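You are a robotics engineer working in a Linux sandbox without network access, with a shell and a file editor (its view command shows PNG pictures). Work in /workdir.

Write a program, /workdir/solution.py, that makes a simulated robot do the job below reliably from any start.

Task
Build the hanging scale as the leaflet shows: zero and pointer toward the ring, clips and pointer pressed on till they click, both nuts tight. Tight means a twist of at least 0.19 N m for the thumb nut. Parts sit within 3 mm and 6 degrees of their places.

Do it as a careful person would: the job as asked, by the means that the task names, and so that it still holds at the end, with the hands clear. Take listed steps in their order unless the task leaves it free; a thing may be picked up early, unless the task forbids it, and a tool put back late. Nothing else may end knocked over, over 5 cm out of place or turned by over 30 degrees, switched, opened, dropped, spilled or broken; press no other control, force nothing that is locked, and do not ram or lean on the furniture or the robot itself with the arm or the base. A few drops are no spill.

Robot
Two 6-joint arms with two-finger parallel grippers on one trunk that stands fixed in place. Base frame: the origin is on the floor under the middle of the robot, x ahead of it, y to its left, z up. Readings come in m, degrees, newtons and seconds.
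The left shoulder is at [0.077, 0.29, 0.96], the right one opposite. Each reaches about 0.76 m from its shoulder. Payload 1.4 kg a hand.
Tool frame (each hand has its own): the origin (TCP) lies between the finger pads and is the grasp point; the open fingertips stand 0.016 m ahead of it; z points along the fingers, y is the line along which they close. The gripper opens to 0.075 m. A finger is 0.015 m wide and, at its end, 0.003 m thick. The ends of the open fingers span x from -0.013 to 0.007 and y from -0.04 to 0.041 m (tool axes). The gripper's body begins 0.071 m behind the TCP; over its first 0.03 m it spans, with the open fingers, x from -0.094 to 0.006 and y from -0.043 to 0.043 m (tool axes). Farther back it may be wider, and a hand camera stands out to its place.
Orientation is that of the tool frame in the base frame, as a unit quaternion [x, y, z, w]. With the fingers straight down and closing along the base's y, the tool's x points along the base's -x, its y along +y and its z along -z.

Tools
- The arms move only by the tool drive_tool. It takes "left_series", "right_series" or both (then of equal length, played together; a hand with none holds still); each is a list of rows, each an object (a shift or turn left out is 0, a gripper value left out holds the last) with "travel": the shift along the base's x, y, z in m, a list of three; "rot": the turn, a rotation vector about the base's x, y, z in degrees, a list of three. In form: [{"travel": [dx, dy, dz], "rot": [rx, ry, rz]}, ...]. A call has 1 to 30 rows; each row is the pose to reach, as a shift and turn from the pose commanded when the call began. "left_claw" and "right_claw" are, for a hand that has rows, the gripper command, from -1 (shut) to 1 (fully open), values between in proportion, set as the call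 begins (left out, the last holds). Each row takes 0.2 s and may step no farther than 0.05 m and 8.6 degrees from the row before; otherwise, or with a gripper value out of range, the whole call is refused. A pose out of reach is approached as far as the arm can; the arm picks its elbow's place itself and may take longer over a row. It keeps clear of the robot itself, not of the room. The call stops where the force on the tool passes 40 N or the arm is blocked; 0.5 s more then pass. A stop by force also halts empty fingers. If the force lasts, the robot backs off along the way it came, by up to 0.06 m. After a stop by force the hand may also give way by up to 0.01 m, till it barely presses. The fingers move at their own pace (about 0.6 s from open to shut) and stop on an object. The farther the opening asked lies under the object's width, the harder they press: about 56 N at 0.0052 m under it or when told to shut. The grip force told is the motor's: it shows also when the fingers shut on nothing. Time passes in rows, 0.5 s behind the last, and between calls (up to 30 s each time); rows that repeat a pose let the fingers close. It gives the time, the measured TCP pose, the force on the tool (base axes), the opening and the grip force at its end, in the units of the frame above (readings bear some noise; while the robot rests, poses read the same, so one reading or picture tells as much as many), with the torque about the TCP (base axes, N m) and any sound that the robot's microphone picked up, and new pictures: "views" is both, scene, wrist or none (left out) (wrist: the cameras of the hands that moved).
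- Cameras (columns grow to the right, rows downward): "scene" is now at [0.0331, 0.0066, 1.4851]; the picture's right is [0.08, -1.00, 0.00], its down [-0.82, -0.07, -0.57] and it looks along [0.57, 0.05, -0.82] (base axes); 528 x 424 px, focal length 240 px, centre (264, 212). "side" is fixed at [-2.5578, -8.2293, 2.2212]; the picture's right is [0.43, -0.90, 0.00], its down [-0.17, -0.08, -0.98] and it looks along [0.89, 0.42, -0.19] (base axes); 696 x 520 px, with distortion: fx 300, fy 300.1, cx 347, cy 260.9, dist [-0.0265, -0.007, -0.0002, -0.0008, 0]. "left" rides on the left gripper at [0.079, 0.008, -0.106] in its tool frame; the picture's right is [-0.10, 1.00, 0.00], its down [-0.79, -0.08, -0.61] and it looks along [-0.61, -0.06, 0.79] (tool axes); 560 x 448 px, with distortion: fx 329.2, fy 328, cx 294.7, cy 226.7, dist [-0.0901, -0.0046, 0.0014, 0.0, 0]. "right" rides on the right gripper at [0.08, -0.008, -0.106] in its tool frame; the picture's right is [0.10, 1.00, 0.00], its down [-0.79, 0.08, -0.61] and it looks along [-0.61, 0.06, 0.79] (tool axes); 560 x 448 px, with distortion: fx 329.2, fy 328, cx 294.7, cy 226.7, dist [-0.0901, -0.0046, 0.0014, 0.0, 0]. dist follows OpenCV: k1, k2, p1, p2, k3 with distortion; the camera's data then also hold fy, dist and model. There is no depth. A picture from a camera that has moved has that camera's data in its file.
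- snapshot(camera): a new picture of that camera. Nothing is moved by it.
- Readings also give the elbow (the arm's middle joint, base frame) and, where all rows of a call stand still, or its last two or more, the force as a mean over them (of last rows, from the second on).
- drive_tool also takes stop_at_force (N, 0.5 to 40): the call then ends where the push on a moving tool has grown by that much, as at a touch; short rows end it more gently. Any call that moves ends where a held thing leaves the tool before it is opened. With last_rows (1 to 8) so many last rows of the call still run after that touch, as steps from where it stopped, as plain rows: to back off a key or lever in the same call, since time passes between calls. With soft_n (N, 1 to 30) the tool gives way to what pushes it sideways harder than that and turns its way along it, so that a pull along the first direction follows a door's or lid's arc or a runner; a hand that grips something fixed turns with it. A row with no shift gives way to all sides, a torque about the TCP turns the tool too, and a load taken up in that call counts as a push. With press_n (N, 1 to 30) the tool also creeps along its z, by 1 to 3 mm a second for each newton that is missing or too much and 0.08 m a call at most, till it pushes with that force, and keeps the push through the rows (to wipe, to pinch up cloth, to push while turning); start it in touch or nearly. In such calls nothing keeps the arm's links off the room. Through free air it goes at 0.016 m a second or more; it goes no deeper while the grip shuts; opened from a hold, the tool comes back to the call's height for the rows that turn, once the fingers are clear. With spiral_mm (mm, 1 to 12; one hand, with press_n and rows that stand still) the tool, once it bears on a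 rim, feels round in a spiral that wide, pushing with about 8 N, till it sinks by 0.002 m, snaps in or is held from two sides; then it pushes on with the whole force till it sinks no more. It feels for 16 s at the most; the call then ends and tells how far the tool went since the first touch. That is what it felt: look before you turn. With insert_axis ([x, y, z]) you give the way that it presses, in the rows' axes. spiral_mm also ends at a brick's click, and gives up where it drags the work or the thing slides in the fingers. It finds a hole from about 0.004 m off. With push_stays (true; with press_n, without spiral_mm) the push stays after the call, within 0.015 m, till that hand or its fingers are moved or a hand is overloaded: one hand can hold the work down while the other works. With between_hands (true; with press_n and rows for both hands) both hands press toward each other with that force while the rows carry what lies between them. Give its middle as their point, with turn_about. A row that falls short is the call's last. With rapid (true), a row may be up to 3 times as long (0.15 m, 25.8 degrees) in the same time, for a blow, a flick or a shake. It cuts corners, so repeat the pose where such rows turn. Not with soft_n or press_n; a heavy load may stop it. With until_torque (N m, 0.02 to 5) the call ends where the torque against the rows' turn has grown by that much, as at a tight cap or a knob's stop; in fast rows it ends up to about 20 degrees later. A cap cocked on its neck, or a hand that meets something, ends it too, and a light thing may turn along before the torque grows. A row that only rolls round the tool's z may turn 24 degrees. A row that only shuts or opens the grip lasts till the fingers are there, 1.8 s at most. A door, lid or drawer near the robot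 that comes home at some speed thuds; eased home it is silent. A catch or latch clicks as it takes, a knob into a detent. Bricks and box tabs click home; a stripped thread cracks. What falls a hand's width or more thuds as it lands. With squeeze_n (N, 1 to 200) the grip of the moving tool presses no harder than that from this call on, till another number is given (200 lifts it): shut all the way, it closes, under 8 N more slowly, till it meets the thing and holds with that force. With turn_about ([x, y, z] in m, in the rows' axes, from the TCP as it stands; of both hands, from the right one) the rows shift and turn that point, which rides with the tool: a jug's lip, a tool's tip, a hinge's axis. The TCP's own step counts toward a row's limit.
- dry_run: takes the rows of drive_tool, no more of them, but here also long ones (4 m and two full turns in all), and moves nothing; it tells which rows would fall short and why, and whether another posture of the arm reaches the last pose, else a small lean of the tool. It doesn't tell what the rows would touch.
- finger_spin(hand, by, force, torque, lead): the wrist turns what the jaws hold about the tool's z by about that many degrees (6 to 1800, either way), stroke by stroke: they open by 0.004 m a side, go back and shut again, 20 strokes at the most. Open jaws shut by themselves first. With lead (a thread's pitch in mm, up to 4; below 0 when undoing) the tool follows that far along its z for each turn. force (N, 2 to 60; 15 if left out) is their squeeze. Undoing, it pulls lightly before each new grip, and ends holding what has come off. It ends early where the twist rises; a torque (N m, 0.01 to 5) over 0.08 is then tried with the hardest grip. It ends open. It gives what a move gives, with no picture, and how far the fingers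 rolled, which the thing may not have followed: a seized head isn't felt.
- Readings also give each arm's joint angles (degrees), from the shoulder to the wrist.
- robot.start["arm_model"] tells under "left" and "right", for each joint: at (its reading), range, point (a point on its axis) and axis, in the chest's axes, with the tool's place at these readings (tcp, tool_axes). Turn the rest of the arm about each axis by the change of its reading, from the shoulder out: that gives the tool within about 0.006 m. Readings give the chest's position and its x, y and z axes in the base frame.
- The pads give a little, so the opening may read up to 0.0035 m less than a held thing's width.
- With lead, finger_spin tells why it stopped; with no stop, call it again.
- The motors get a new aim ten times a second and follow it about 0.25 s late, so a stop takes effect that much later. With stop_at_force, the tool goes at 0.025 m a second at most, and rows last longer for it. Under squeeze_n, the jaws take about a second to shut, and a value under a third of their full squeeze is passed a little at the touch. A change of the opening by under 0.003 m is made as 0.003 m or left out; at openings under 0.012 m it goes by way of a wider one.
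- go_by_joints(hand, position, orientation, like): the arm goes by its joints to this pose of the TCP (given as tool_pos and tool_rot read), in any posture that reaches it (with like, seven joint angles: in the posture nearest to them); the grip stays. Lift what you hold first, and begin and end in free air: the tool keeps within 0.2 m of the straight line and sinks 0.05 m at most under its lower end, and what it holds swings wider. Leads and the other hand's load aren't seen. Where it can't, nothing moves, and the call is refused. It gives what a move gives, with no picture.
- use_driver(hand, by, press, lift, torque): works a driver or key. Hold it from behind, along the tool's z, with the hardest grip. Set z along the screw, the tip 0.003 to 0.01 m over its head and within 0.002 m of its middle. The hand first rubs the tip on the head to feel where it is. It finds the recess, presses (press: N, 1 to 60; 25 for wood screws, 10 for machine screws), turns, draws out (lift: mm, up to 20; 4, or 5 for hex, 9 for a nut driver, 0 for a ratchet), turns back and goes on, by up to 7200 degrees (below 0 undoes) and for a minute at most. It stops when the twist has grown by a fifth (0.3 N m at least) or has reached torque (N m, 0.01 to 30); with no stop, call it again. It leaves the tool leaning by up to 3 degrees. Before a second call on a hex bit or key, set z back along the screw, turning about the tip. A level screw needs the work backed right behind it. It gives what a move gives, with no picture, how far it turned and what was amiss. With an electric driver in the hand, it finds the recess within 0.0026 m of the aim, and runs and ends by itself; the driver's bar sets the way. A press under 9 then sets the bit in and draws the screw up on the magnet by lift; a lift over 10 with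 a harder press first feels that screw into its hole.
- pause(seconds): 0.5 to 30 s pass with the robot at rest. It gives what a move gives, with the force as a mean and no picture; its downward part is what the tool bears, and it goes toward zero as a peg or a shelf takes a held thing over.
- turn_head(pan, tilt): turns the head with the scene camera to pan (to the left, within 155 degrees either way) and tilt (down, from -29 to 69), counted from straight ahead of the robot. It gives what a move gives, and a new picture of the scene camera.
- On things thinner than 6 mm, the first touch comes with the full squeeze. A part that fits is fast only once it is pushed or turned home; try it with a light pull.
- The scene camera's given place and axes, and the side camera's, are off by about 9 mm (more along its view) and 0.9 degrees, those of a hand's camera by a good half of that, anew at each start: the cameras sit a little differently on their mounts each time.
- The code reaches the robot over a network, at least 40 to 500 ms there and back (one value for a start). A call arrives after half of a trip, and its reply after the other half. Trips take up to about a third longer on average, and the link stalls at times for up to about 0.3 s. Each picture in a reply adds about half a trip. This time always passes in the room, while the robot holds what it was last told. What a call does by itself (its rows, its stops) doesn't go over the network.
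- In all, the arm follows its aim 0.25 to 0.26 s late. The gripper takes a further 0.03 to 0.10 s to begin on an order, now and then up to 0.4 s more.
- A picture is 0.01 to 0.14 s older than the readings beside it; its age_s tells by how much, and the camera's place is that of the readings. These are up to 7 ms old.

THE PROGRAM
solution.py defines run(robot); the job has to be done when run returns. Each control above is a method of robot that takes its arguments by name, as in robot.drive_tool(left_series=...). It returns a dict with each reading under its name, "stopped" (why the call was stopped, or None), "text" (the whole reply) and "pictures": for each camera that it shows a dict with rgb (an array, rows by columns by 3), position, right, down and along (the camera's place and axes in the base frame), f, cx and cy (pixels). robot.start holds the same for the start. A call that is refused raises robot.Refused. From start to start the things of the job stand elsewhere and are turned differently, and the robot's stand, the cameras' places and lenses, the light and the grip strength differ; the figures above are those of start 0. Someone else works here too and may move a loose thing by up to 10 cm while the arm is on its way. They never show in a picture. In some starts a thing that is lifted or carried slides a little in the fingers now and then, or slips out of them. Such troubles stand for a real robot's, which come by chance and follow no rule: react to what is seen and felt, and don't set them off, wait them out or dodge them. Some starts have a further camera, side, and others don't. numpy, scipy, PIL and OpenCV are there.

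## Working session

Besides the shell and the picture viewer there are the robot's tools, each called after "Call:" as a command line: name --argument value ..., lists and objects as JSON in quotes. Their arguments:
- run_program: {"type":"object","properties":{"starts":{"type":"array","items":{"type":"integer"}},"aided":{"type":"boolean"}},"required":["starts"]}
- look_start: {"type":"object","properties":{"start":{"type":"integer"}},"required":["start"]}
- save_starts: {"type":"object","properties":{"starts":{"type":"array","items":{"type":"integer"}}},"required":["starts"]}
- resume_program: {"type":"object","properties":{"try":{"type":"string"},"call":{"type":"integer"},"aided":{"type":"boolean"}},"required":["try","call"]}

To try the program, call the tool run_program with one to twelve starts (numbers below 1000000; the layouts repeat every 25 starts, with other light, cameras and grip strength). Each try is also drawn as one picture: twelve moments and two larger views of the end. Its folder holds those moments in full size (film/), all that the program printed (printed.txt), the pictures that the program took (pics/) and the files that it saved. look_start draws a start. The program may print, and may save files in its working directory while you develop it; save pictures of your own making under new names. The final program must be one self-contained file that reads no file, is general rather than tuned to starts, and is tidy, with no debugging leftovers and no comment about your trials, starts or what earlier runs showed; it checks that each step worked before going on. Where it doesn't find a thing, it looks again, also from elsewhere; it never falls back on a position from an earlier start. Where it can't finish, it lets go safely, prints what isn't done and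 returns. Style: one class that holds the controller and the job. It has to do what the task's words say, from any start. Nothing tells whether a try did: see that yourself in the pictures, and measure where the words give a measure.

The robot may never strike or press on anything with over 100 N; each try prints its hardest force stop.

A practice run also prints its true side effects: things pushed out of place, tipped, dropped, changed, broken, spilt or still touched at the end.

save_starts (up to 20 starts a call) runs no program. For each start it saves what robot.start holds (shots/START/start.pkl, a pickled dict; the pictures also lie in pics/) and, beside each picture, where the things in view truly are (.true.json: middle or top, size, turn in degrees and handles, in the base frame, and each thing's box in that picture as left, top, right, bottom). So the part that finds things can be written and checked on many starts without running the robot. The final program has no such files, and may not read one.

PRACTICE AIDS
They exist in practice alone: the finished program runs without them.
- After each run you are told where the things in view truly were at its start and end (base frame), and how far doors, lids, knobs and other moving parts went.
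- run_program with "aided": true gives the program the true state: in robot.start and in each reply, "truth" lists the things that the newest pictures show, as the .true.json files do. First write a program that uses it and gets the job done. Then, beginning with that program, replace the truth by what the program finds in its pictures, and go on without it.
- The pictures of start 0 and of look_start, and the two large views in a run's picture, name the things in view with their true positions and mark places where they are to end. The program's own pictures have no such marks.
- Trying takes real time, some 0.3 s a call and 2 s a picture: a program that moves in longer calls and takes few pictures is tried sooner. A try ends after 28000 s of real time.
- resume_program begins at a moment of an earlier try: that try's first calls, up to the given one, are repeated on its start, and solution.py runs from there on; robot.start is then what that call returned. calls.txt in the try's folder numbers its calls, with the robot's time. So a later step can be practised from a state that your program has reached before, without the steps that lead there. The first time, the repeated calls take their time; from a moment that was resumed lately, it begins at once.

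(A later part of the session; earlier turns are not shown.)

View /workdir/v/a.png

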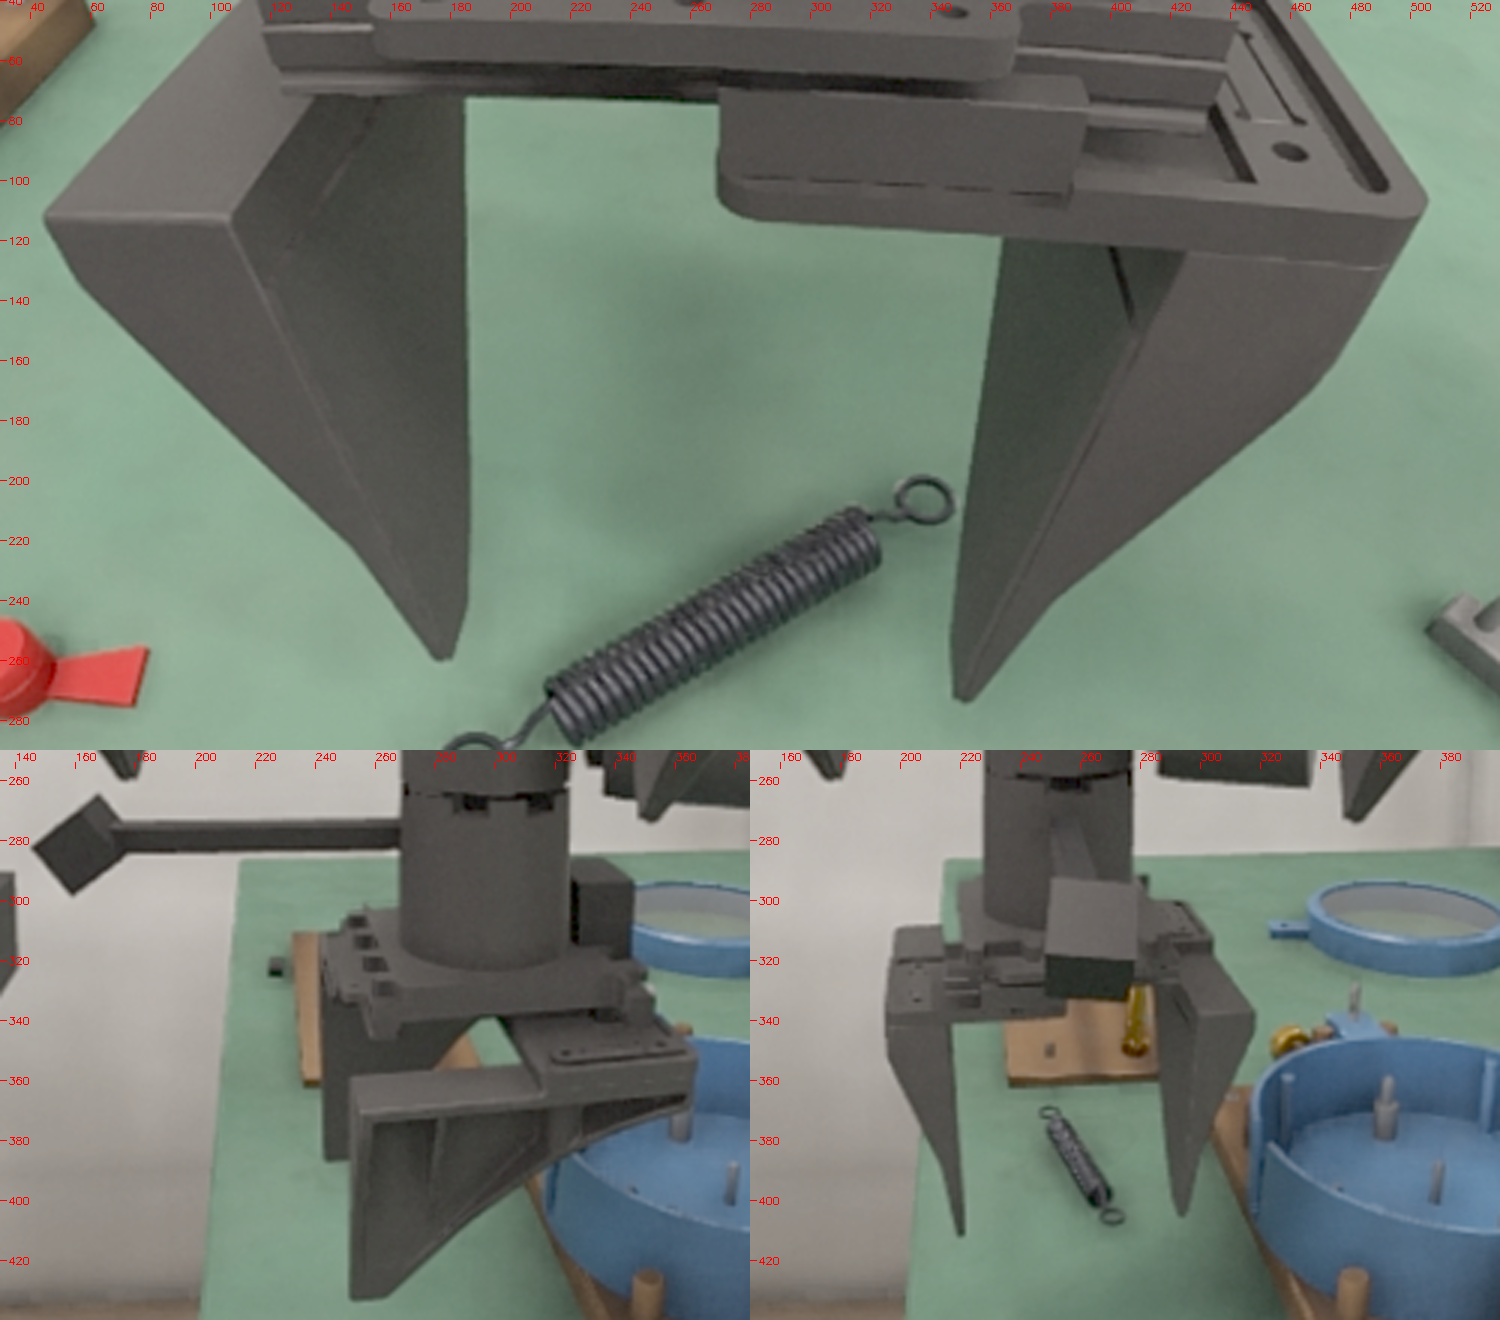

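```bash
cd /workdir; ls; wc -l *.py
```

```text
base.py
calib.pkl
calib.py
calib2.py
caseT.pkl
crop.py
dev.py
fitall.py
kin.py
models.py
mont.py
params.pkl
pics
runs
shapefit.py
shots
showstep.py
solution.py
start0
tile.py
v
vis.py
   45 base.py
    9 calib.py
   29 calib2.py
   13 crop.py
   34 dev.py
   27 fitall.py
   49 kin.py
   58 models.py
    9 mont.py
   39 shapefit.py
    7 showstep.py
   66 solution.py
   12 tile.py
  288 vis.py
  685 total
```

```bash
cd /workdir; cat vis.py
```

```text
import numpy as np, cv2
from scipy.spatial.transform import Rotation as Rot
MM = 1e-3
COLOURS = {'blue': (45, 95, 160), 'steel': (120, 118, 118), 'black': (30, 30, 33), 'brass': (175, 130, 30),
           'zinc': (205, 205, 210), 'paper': (225, 215, 205), 'red': (200, 25, 25), 'wood': (120, 75, 40),
           'bench': (75, 125, 90), 'hand': (45, 43, 43)}
MATERIALS = list(COLOURS)
ALBEDO = np.array(list(COLOURS.values()), float)


def frame(pos=(0, 0, 0), rot=None, yaw=0.0):
    T = np.eye(4)
    T[:3, :3] = Rot.from_euler('z', yaw, degrees=True).as_matrix() if rot is None else rot
    T[:3, 3] = pos
    return T


def inv(T):
    return frame(-T[:3, :3].T @ T[:3, 3], T[:3, :3].T)


def carry(T, points):
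    return np.asarray(points) @ T[:3, :3].T + T[:3, 3]


def twist(x):
    return frame(x[:3], Rot.from_rotvec(x[3:]).as_matrix())


def untwist(T):
    return np.r_[T[:3, 3], Rot.from_matrix(T[:3, :3]).as_rotvec()]


def unit(v):
    return v / np.maximum(np.linalg.norm(v, axis=-1, keepdims=True), 1e-12)


def hull(corners, material, drawn=True):
    """A convex solid from its corners (mm)."""
    from scipy.spatial import ConvexHull
    v = np.array(corners, float) * MM
    planes = ConvexHull(v).equations
    planes = planes[np.sort(np.unique(planes.round(6) + 0.0, axis=0, return_index=True)[1])]
    on = np.abs(v @ planes[:, :3].T + planes[:, 3]) < 1e-7
    lines = [(v[i], v[j]) for i in range(len(v)) for j in range(i) if (on[i] & on[j]).sum() >= 2]
    return dict(planes=planes, lines=lines if drawn else [], material=MATERIALS.index(material), corners=v,
                centre=v.mean(0), reach=np.linalg.norm(v - v.mean(0), axis=1).max())


def prism(outline, z0, z1, material):
    return hull([(x, y, z) for z in (z0, z1) for x, y in outline], material)


def box(x0, x1, y0, y1, z0, z1, material):
    return prism([(x0, y0), (x1, y0), (x1, y1), (x0, y1)], z0, z1, material)


def tube(x, y, z0, z1, radius, material, bore=0.0, arc=None, lying=False):
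    """A cylinder or tube along z (mm). Lying: along y, with y for its height. arc limits it to a range of degrees."""
    R = np.array([[1., 0, 0], [0, 0, 1], [0, -1, 0]]) if lying else np.eye(3)
    centre = np.array((x, (z0 + z1) / 2, y) if lying else (x, y, (z0 + z1) / 2)) * MM
    half = abs(z1 - z0) / 2 * MM
    return dict(R=R, centre=centre, half=half, radius=radius * MM, bore=bore * MM, material=MATERIALS.index(material),
                arc=None if arc is None else np.radians(arc), reach=np.hypot(half, radius * MM))


def hit_solid(s, eye, rays):
    """Distance to a solid along each ray from the eye (inf: none), and the normal there."""
    with np.errstate(divide='ignore', invalid='ignore'):
        if 'planes' in s:
            N = s['planes'][:, :3]
            rate, gap = rays @ N.T, N @ eye + s['planes'][:, 3]
            t = -gap / rate
            enter = np.where(rate < 0, t, -np.inf)
            near, far = enter.max(1), np.where(rate >= 0, t, np.inf).min(1)
            return np.where((near < far) & (near > 0), near, np.inf), N[enter.argmax(1)]
        o, d = (eye - s['centre']) @ s['R'], rays @ s['R']
        a, b = d[:, 0] ** 2 + d[:, 1] ** 2, d[:, :2] @ o[:2]
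        best, normal = np.full(len(d), np.inf), np.zeros_like(d)
        cap = np.sign(o[2])
        for radius, side in ((s['radius'], 1), (s['bore'], -1), (None, 0)):
            if radius == 0:
                continue
            if side:
                t = (-b - side * np.sqrt(b * b - a * (o[:2] @ o[:2] - radius ** 2))) / a
                p = o + t[:, None] * d
                ok, n = np.abs(p[:, 2]) <= s['half'], p * (side / radius, side / radius, 0)
            else:
                t = (cap * s['half'] - o[2]) / d[:, 2]
                p = o + t[:, None] * d
                r = np.hypot(p[:, 0], p[:, 1])
                ok, n = (r <= s['radius']) & (r >= s['bore']), np.broadcast_to((0, 0, cap), d.shape)
            ok &= (t > 0) & (t < best)
            if s['arc'] is not None:
                ok &= (np.arctan2(p[:, 1], p[:, 0]) - s['arc'][0]) % (2 * np.pi) <= s['arc'][1] - s['arc'][0]
            best[ok], normal[ok] = t[ok], n[ok]
        return best, normal @ s['R'].T


def cast(scene, rays):
    """What the rays from the camera meet in a scene of (solids, pose in the camera): distance, normal, material, body."""
    dist, normal = np.full(len(rays), np.inf), np.zeros_like(rays)
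    material, body = np.full(len(rays), MATERIALS.index('bench')), np.full(len(rays), -1)
    for k, (solids, T) in enumerate(scene):
        eye, local = inv(T)[:3, 3], rays @ T[:3, :3]
        for s in solids:
            to = s['centre'] - eye
            near = np.flatnonzero(to @ to - (local @ to) ** 2 < s['reach'] ** 2 + 1e-9)
            if len(near):
                t, n = hit_solid(s, eye, local[near])
                first = t < dist[near]
                i = near[first]
                dist[i], normal[i], material[i], body[i] = t[first], n[first] @ T[:3, :3].T, s['material'], k
    return dist, normal, material, body


def outline(solids, eye, step, counts=None):
    """Points and directions along every edge and contour of the solids as seen from the eye, hidden or not."""
    points, ways, used = [], [], []

    def count(length, least):
        used.append(max(least, int(length / step)) if counts is None else counts[len(used)])
        return (np.arange(used[-1]) + 0.5) / used[-1]

    def line(a, b):
        u = count(np.linalg.norm(b - a), 1)
        points.append(a + u[:, None] * (b - a))
        ways.append(np.tile(unit(b - a), (len(u), 1)))

    for s in solids:
        if 'planes' in s:
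            for a, b in s['lines']:
                line(a, b)
            continue
        a0, a1 = (0, 2 * np.pi) if s['arc'] is None else s['arc']
        up = s['R'][:, 2] * s['half']
        spoke = lambda a: np.stack([np.cos(a), np.sin(a), 0 * a], -1) @ s['R'].T
        for r in filter(None, (s['radius'], s['bore'])):
            a = a0 + (a1 - a0) * count(r * (a1 - a0), 12)
            for end in (up, -up):
                points.append(s['centre'] + end + r * spoke(a))
                ways.append(spoke(a + np.pi / 2))
        o = (eye - s['centre']) @ s['R']
        spread = np.arccos(min(1.0, s['radius'] / max(np.hypot(o[0], o[1]), 1e-9)))
        uprights = [(s['radius'], np.arctan2(o[1], o[0]) + k * spread) for k in (1, -1)]
        if s['arc'] is not None:
            uprights += [(r, a) for r in (s['radius'], s['bore']) for a in (a0, a1)]
        for r, a in uprights:
            foot = s['centre'] + r * spoke(np.float64(a))
            line(foot - up, foot + up)
    return np.vstack(points), np.vstack(ways), used


def project(view, p):
    """Pixels of points in the camera's frame."""
    k1, k2, p1, p2, k3 = view['dist']
    z = np.maximum(p[..., 2], 1e-3)
    x, y = p[..., 0] / z, p[..., 1] / z
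    r = np.minimum(x * x + y * y, 2.0)
    g = 1 + r * (k1 + r * (k2 + r * k3))
    K = view['K']
    return np.stack([K[0, 0] * (x * g + 2 * p1 * x * y + p2 * (r + 2 * x * x)) + K[0, 2],
                     K[1, 1] * (y * g + p1 * (r + 2 * y * y) + 2 * p2 * x * y) + K[1, 2]], -1)


def rays_at(view, pixels):
    stop = (cv2.TERM_CRITERIA_COUNT, 12, 0)
    xy = cv2.undistortPointsIter(np.array(pixels, float).reshape(-1, 1, 2), view['K'], view['dist'], None, None, stop)[:, 0]
    return unit(np.c_[xy, np.ones(len(xy))])


def make_view(picture):
    K = np.array([[picture['f'], 0, picture['cx']], [0, picture.get('fy', picture['f']), picture['cy']], [0, 0, 1.]])
    axes = Rot.from_matrix(np.array([picture['right'], picture['down'], picture['along']]).T).as_matrix()
    rgb = np.ascontiguousarray(picture['rgb'])
    gain = 100.0 / max(np.percentile(rgb.max(2), 70), 20)
    tone = np.log(cv2.GaussianBlur(rgb.astype(np.float32), (0, 0), 0.7) * np.float32(gain) + 25)
    return dict(K=K, dist=np.array(picture.get('dist', np.zeros(5)), float), rgb=rgb, tone=tone,
                read=frame(picture['position'], axes))


def sample(image, pixels):
    grid = pixels.astype(np.float32)
    return cv2.remap(image, grid[..., 0], grid[..., 1], cv2.INTER_LINEAR, borderMode=cv2.BORDER_REPLICATE)


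def edges(view, solids, T, others, up, spacing=3.0, ground=None):
    """The edges of a body that should show in a view, with the change of colour to be expected across each."""
    step = spacing * np.linalg.norm(T[:3, 3]) / view['K'][0, 0]
    P, W, counts = outline(solids, inv(T)[:3, 3], step)
    p = carry(T, P)
    uv = project(view, p)
    h, w = view['rgb'].shape[:2]
    keep = np.flatnonzero((p[:, 2] > 0.02) & (uv[:, 0] > 4) & (uv[:, 0] < w - 5) & (uv[:, 1] > 4) & (uv[:, 1] < h - 5))
    scene = [(solids, T)] + list(others)
    keep = keep[cast(scene, unit(p[keep]))[0] > np.linalg.norm(p[keep], axis=1) - 0.5 * MM]
    if len(keep) == 0:
        return None
    along = unit(project(view, carry(T, P[keep] + 1e-4 * W[keep])) - uv[keep])
    across = along[:, ::-1] * (1, -1)
    sides = []
    for sign in (-1, 1):
        dist, normal, material, body = cast(scene, rays_at(view, uv[keep] + sign * 1.2 * across))
        if ground is not None:
            material[body < 0] = MATERIALS.index(ground)
        shade = np.where(body < 0, 1.0, 0.62 + 0.38 * np.maximum(normal @ up, -0.3))
        sides.append((np.log(ALBEDO[material] * shade[:, None] * 0.8 + 25), body, dist))
    change = sides[1][0] - sides[0][0]
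    size = np.linalg.norm(change, axis=1)
    good = (size > 0.15) & ((sides[0][1] == 0) | (sides[1][1] == 0))
    keep = keep[good]
    return dict(P=P[keep], W=W[keep], change=change[good] / size[good, None], size=size[good], index=keep,
                counts=counts, across=across[good])


def find_edges(view, e, T, reach):
    """Where each expected edge lies in the picture: its pixel, its normal, its offset along that, and its strength."""
    uv = project(view, carry(T, e['P']))
    across = unit(project(view, carry(T, e['P'] + 1e-4 * e['W'])) - uv)[:, ::-1] * (1, -1)
    s = np.arange(-reach - 1, reach + 1.01, 0.5)
    line = uv[:, None] + s[None, :, None] * across[:, None]
    along = across[:, None, ::-1] * (1, -1)
    profile = sum(sample(view['tone'], line + k * along) for k in (-1, 0, 1)) / 3
    profile = np.einsum('nsc,nc->ns', profile, e['change'])
    slope, s = profile[:, 2:] - profile[:, :-2], s[1:-1]
    mid = slope[:, 1:-1]
    peak = (mid >= slope[:, :-2]) & (mid > slope[:, 2:]) & (mid > 0.012)
    merit = np.where(peak, np.minimum(mid, 0.25 * e['size'][:, None]) * np.exp(-0.5 * (s[1:-1] / (0.7 * reach)) ** 2), 0)
    i, n = merit.argmax(1) + 1, np.arange(len(uv))
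    a, b, c = slope[n, i - 1], slope[n, i], slope[n, i + 1]
    offset = s[i] + 0.25 * np.clip((a - c) / np.minimum(a - 2 * b + c, -1e-9), -1, 1)
    return uv, across, offset, np.where(merit.max(1) > 0, b, 0)


def pose_rates(view, P, T, across):
    """How far each edge point moves along its normal (px) for a shift and a turn of the body in its own axes."""
    p = carry(T, P)
    uv = project(view, p)
    g = np.stack([((project(view, p + 1e-5 * T[:3, k]) - uv) * across).sum(1) / 1e-5 for k in range(3)], 1)
    return np.hstack([g, np.cross(P, g)])


def slide(view, e, T, reach):
    """The shift in the picture, within reach px, at which the expected edges show best, as a new pose."""
    uv = project(view, carry(T, e['P']))
    pick = slice(None, None, max(1, len(uv) // 250))
    if 'slopes' not in view:
        soft = cv2.GaussianBlur(view['tone'], (0, 0), 1.0)
        view['slopes'] = [cv2.Sobel(soft, cv2.CV_32F, *d, scale=0.125) for d in ((1, 0), (0, 1))]
    gx, gy = [cv2.copyMakeBorder(g, reach, reach, reach, reach, cv2.BORDER_CONSTANT) for g in view['slopes']]
    n = 2 * reach + 1
    total = np.zeros((n, n), np.float32)
    for (u, v), (nx, ny), change, size in zip(np.rint(uv[pick]).astype(int), e['across'][pick], e['change'][pick], e['size'][pick]):
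        g = (gx[v:v + n, u:u + n] * nx + gy[v:v + n, u:u + n] * ny) @ change
        total += np.clip(g, -0.03, 0.04 + 0.05 * size)
    dv, du = np.array(np.unravel_index(total.argmax(), total.shape)) - reach
    a, b = rays_at(view, [uv.mean(0), uv.mean(0) + (du, dv)])
    return frame(rot=Rot.from_rotvec(np.cross(a, b)).as_matrix()) @ T


def fit(view, solids, T0, spread, others=(), up=None, reaches=(8, 5, 3, 2), search=0, ground=None, start=None, spacing=3.0):
    """The pose of a body in the camera's frame from its edges, given a guess T0 that is good to spread."""
    prior = np.diag(1 / np.square(spread)) if np.ndim(spread) == 1 else np.linalg.inv(spread)
    up = T0[:3, 2] if up is None else up
    T = T0 if start is None else start
    lost = dict(T=T0, share=0.0, count=0, cov=np.linalg.inv(prior), rms=9.0)
    if search:
        e = edges(view, solids, T, others, up, spacing, ground)
        if e is None or len(e['P']) < 10:
            return lost
        T = slide(view, e, T, search)
    for reach in reaches:
        e = edges(view, solids, T, others, up, spacing, ground)
        if e is None or len(e['P']) < 10:
            return lost
        for _ in range(2):
            uv, across, offset, strength = find_edges(view, e, T, reach)
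            J = pose_rates(view, e['P'], T, across)
            x, off = np.zeros(6), untwist(inv(T0) @ T)
            for _ in range(4):
                miss = offset - J @ x
                w = np.minimum(strength / 0.08, 1) / (1 + (miss / (0.25 * reach)) ** 2) ** 2 / (0.4 * reach) ** 2
                H = J.T @ (w[:, None] * J) + prior
                x = np.linalg.solve(H, J.T @ (w * offset) - prior @ off)
            T = T @ twist(x)
    good = (strength > 0.025) & (np.abs(miss) < 1.0)
    return dict(T=T, share=np.average(good, weights=np.minimum(e['size'], 0.8)), count=int(good.sum()), cov=np.linalg.inv(H),
                rms=float(np.sqrt(np.mean(miss[good] ** 2))) if good.any() else 9.0)
```

```bash
cd /workdir; cat models.py; cat base.py; cat dev.py
```

```text
from vis import *
def case(p):
    s=[tube(0,0,0,p['fl'],p['Ri'],'blue')]
    a=np.degrees(np.arcsin(p['sf']/p['Ri'])); b=np.degrees(np.arcsin(p['sn']/p['Ri']))
    s+=[tube(0,0,0,p['H'],p['Ro'],'blue',p['Ri'],arc) for arc in((-90+b,90-a),(90+a,270-b))]
    s+=[tube(0,0,0,p['fl'],p['Ro'],'blue',p['Ri'])]
    for k in(-1,1):
        s+=[box(k*84,k*p['ex'],-p['ew'],p['ew'],p['e0'],p['e1'],'blue'),tube(k*p['sx'],0,p['e1'],p['sz'],p['sr'],'steel'),
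            tube(k*p['px'],0,p['fl'],p['pz0'],p['pr0'],'steel'),tube(k*p['px'],0,p['pz0'],p['pz'],p['pr'],'steel')]
        s+=[tube(k*p['lx'],j*p['lx'],p['fl'],p['lz'],p['lr'],'blue') for j in(-1,1)]
    s+=[tube(0,p['fy'],p['fl'],p['fz'],p['fr'],'steel'),tube(0,-p['ny'],p['fl'],p['fz'],p['fr'],'steel'),tube(0,0,p['fl'],p['cz'],p['cr'],'steel')]
    return s
def hanger(p):
    s=[box(-p['w'],p['w'],-p['bw'],p['bw'],0,p['t'],'steel'),box(-p['b'],p['b'],-p['b'],p['b'],0,p['bt'],'steel'),tube(0,0,p['bt']-.02,p['bt']+.02,p['hr'],'black'),
       box(-p['sw'],p['sw'],0,p['ry']-p['ro']+1,0,p['t'],'steel'),tube(0,p['ry'],p['r0'],p['r1'],p['ro'],'steel',p['ri'])]
    return s+[tube(k*p['px'],p['py'],p['t'],p['pz'],p['pr'],'steel') for k in(-1,1)]
def hookbar(p):
    s=[box(-p['w'],p['w'],-p['bw'],p['bw'],0,p['t'],'steel'),box(-p['b'],p['b'],-p['b'],p['b'],0,p['bt'],'steel'),tube(0,0,p['bt']-.02,p['bt']+.02,p['hr'],'black'),
       box(-p['sw'],p['sw'],-p['sy'],0,0,p['t'],'steel'),tube(p['rx'],-p['ry'],p['r0'],p['r1'],p['ro'],'steel',p['ri'],(-150,90)),
       box(p['k0'],p['k1'],0,p['ky'],0,p['kt'],'steel')]
    return s+[tube(k*p['px'],p['py'],p['t'],p['pz'],p['pr'],'steel') for k in(-1,1)]
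def spring(p):
    return [tube(0,p['r'],-p['l'],p['l'],p['r'],'black',lying=True)]+[tube(0,k*p['ey'],p['e0'],p['e1'],p['ro'],'black',p['ri']) for k in(-1,1)]
def pinion(p):
    return [tube(0,0,0,p['gz'],p['gr'],'brass'),tube(0,0,p['gz'],p['sz'],p['sr'],'brass'),tube(0,0,p['sz'],p['tz'],p['tr'],'brass')]
def bridge(p):
    return [box(-p['l'],p['l'],-p['w'],p['w'],0,p['t'],'zinc')]+[tube(x,0,p['t']-.02,p['t']+.02,r,'black') for x,r in((0,p['cr']),(p['hx'],p['hr']),(-p['hx'],p['hr']))]
def clip(p): return [tube(0,0,0,p['h'],p['r'],'black')]
def nut(p): return [tube(0,0,0,p['z'],p['sr'],'brass'),tube(0,0,p['z'],p['h'],p['r'],'brass'),tube(0,0,-.02,.02,p['hr'],'black')]
def pointer(p):
    return [tube(0,0,0,p['h'],p['r'],'red'),prism([(-p['w0'],6),(p['w0'],6),(p['w1'],p['l']),(-p['w1'],p['l'])],p['z0'],p['z1'],'red'),prism([(-p['w2'],-6),(p['w2'],-6),(p['w3'],-p['m']),(-p['w3'],-p['m'])],p['z0'],p['z1'],'red')]
def dial(p):
    return [tube(0,0,0,p['t'],p['R'],'paper'),tube(0,0,p['t']-.02,p['t']+.02,p['R1'],'red',p['R0']),tube(0,0,p['t'],p['h'],p['r'],'black',p['b'])]
def cover(p):
    s=[tube(0,0,0,p['h0'],p['Ro'],'blue',p['Ri']),tube(0,0,p['h']-2.5,p['h'],p['Rt'],'blue',p['Rg'])]
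    for k in(-1,1): s+=[box(k*84,k*p['ex'],-p['ew'],p['ew'],0,p['et'],'blue'),tube(k*p['sx'],0,p['et']-.02,p['et']+.02,p['hr'],'black')]
    return s
P0=dict(
case=dict(fl=3,Ri=82,Ro=85.5,sf=6,sn=8,H=46,ex=118,ew=11,e0=40,e1=46,sx=107,sz=65.5,sr=3,px=58.5,pz0=26,pr0=5,pz=36.6,pr=2.5,lx=54.3,lz=43.6,lr=3,fy=52.8,ny=48.4,fz=17.6,fr=2.5,cz=24,cr=2),
hanger=dict(w=41,bw=5,t=6,b=9,bt=8,hr=3,sw=4,ry=72,ro=17,ri=12,r0=0,r1=6,px=35,py=0,pz=17,pr=2),
hookbar=dict(w=41,bw=5,t=6,b=9,bt=8,hr=3,sw=4,sy=52,rx=0,ry=68,ro=17,ri=12,r0=0,r1=6,k0=7,k1=15,ky=76,kt=6,px=35,py=0,pz=17,pr=2),
spring=dict(r=6.4,l=35,ey=50,e0=0,e1=2,ro=5.5,ri=3.5),
pinion=dict(gz=7,gr=7,sz=52,sr=5,tz=60,tr=2.5),bridge=dict(l=68,w=10,t=6,cr=6,hx=58.5,hr=3.2),clip=dict(h=12,r=8),nut=dict(z=21,sr=6,h=33,r=12.8,hr=3.3),
pointer=dict(h=12,r=8,w0=3.5,w1=.8,l=70,z0=0,z1=2,w2=3,w3=5,m=22),dial=dict(t=2,R=80.5,R1=79,R0=76,h=11,r=12,b=6),
cover=dict(h0=27,Ro=86,Ri=82,h=30,Rt=83,Rg=77,ex=119,ew=11,et=8,sx=107,hr=3.5))
NAMES={'scale case':'case','ring hanger':'hanger','hook bar':'hookbar','coil spring':'spring','brass pinion':'pinion','bearing bridge':'bridge','push clip':'clip','thumb nut':'nut','scale pointer':'pointer','scale dial':'dial','glazed cover':'cover'}
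MID=dict(case=(0,0,33),hanger=(0,40.3,8.5),hookbar=(0,-4,8.5),spring=(0,0,6.5),pinion=(0,0,30),bridge=(0,0,3),clip=(0,0,6),nut=(0,0,16.5),pointer=(0,24,6),dial=(0,0,5.5),cover=(0,0,15))
def true_pose(t):
    n=NAMES[t['name']]
    return frame(t['centre'],yaw=t['yaw'])@frame(-np.array(MID[n])*MM)
CAM={'left':(np.array([0.079,0.008,-0.106])),'right':np.array([0.08,-0.008,-0.106])}
def fingers(opening,grow=2):
    s=[]
    for k in(-1,1):
        g=opening/MM/2
        s+=[hull([(x,k*(g+y),z) for x,y,z in [(5+grow,-grow,17+grow),(-6-grow,-grow,17+grow),(5+grow,3+grow,17+grow),(-6-grow,3+grow,17+grow),(7+grow,-grow,-60),(7+grow,22+grow,-60),(-50,-grow,-60),(-50,35+grow,-60)]],'hand',False)]
    return s+[box(-94,6,-60,60,-110,-52,'hand')]
def tool_in_cam(r,h,v): return inv(v['read'])@frame(r[h+'_tool_pos'],Rot.from_quat(r[h+'_tool_rot']).as_matrix())
import numpy as np, cv2, pickle
from scipy.spatial.transform import Rotation as Rot
DOWN=Rot.from_quat([0,1,0,0])
np.set_printoptions(precision=4,suppress=True,linewidth=200)
LOG=open('log.txt','w')
def log(*a): print(*a,file=LOG,flush=True)
def ori(az,tilt,roll=0):
    return Rot.from_euler('z',az,degrees=True)*Rot.from_euler('y',-tilt,degrees=True)*Rot.from_euler('z',roll,degrees=True)*DOWN
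class J:
    def __init__(s,r):
        s.r=r; s.last=r.start; s.n=0
    def pose(s,h):
        return np.array(s.last[h+'_tool_pos']),Rot.from_quat(s.last[h+'_tool_rot'])
    def move(s,h,p,R,**kw):
        p=np.array(p,float)
        for _ in range(3):
            p0,R0=s.pose(h)
            d=p-p0; rv=(R*R0.inv()).as_rotvec(degrees=True)
            n=max(1,int(np.ceil(max(np.linalg.norm(d)/0.035,np.linalg.norm(rv)/8))))
            m=min(n,30)
            rows=[{'travel':list(d*(i+1)/n),'rot':list(rv*(i+1)/n)} for i in range(m)]
            o=s.r.drive_tool(**{h+'_series':rows},**kw)
            s.last=o
            if m==n or o['stopped']: break
        log(h,p,o[h+'_tool_pos'],o[h+'_joint angles'],o['stopped'],[l for l in o['text'].split('\n') if 'reach' in l])
        return o
    def look(s,h,c,R):
        cam=np.array([0.079,0.008,-0.106]) if h=='left' else np.array([0.08,-0.008,-0.106])
        return s.move(h,np.array(c)-R.apply(cam),R,views='wrist')
def wrist_ok(h,p,R):
    """margin (m) of reach and joint angles, closed form"""
    M=R.as_matrix(); sg=1 if h=='left' else -1
    W=p-0.1665*M[:,2]-0.0437*M[:,0]-np.array([0.06,0.3*sg,0.96])
    r=np.array([W[0],W[1],0]); r/=np.linalg.norm(r); n=np.cross([0,0,1],r)
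    d=M[:,2]-n*(n@M[:,2]); d/=np.linalg.norm(d); V=W-0.074*d-0.02*r
    L=np.linalg.norm(V)
    a5=np.cross(n,d); roll=np.degrees(np.arctan2(np.cross(a5,M[:,0])@M[:,2],a5@M[:,0]))
    fore=np.arctan2(V[2],V@r)-np.arccos(np.clip((L*L+.2523**2-.264**2)/(2*L*.2523),-1,1))
    j4=np.degrees(fore-np.arctan2(d[2],d@r))-14.2
    return L<0.505 and abs(roll)<112 and abs(j4)<84,(L,roll,j4)
def aim(h,target,dist,az,elev,lead=18):
    """tool pose whose camera sees target from this direction, lead degrees beyond the fingertips"""
    R=ori(az,90-elev-37.6+lead); v=Rot.from_euler('z',az,degrees=True).apply([np.cos(np.radians(elev)),0,-np.sin(np.radians(elev))])
    cam=np.array([0.079,0.008,-0.106]) if h=='left' else np.array([0.08,-0.008,-0.106])
    return np.array(target)-dist*v-R.apply(cam),R
from vis import *
import json,glob,os
np.set_printoptions(precision=2,suppress=True,linewidth=200)
def load(f):
    f=f[:-4] if f.endswith('.png') else f
    p=json.load(open(f+'.json')); p['rgb']=cv2.imread(f+'.png')[...,::-1]
    v=make_view(p); v['name']=f; return v
def draw(v,items,others=(),scale=2,gamma=1.4,centre=None,half=None,size=None):
    im=(255*(v['rgb'][...,::-1]/255.)**(1/gamma)).astype(np.uint8)
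    pts=[]
    for k,(solids,T) in enumerate(items):
        e=edges(v,solids,T,[it for j,it in enumerate(items) if j!=k]+list(others),v['read'][2,:3],spacing=1.5)
        pts.append(project(v,carry(T,e['P'])) if e else np.zeros((0,2)))
    x0=y0=0
    if size:
        if centre is None:
            centre=(pts[0].max(0)+pts[0].min(0))/2; half=half or int((pts[0].max(0)-pts[0].min(0)).max()/2+10)
        x0,y0=int(centre[0])-half,int(centre[1])-half
        im=cv2.copyMakeBorder(im,400,400,400,400,0)[y0+400:y0+400+2*half,x0+400:x0+400+2*half]; scale=size/(2*half)
        im=cv2.resize(im,(size,size),interpolation=cv2.INTER_CUBIC)
    else: im=cv2.resize(im,None,fx=scale,fy=scale,interpolation=cv2.INTER_CUBIC)
    for k,uv in enumerate(pts):
        for u in ((uv-(x0,y0)+0.5)*scale-0.5).round().astype(int):
            if 0<=u[0]<im.shape[1] and 0<=u[1]<im.shape[0]: im[u[1],u[0]]=[(0,255,255),(255,0,255),(0,255,0),(255,255,0)][k%4]
    return im[::-1,::-1].copy()
def sheet(ims,cols,out='v/a.png'):
    ims=list(ims)
    while len(ims)%cols: ims.append(ims[0]*0)
    cv2.imwrite(out,np.vstack([np.hstack(ims[i:i+cols]) for i in range(0,len(ims),cols)]))
def ground(v,uv,z,C=None):
    """back-project pixels given in the 180-rotated picture onto height z of frame C (camera pose)"""
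    C=v['read'] if C is None else C
    r=rays_at(v,np.array([559,447])-np.array(uv,float).reshape(-1,2))@C[:3,:3].T
    return C[:3,3]+r*((z-C[2,3])/r[:,2])[:,None]
```

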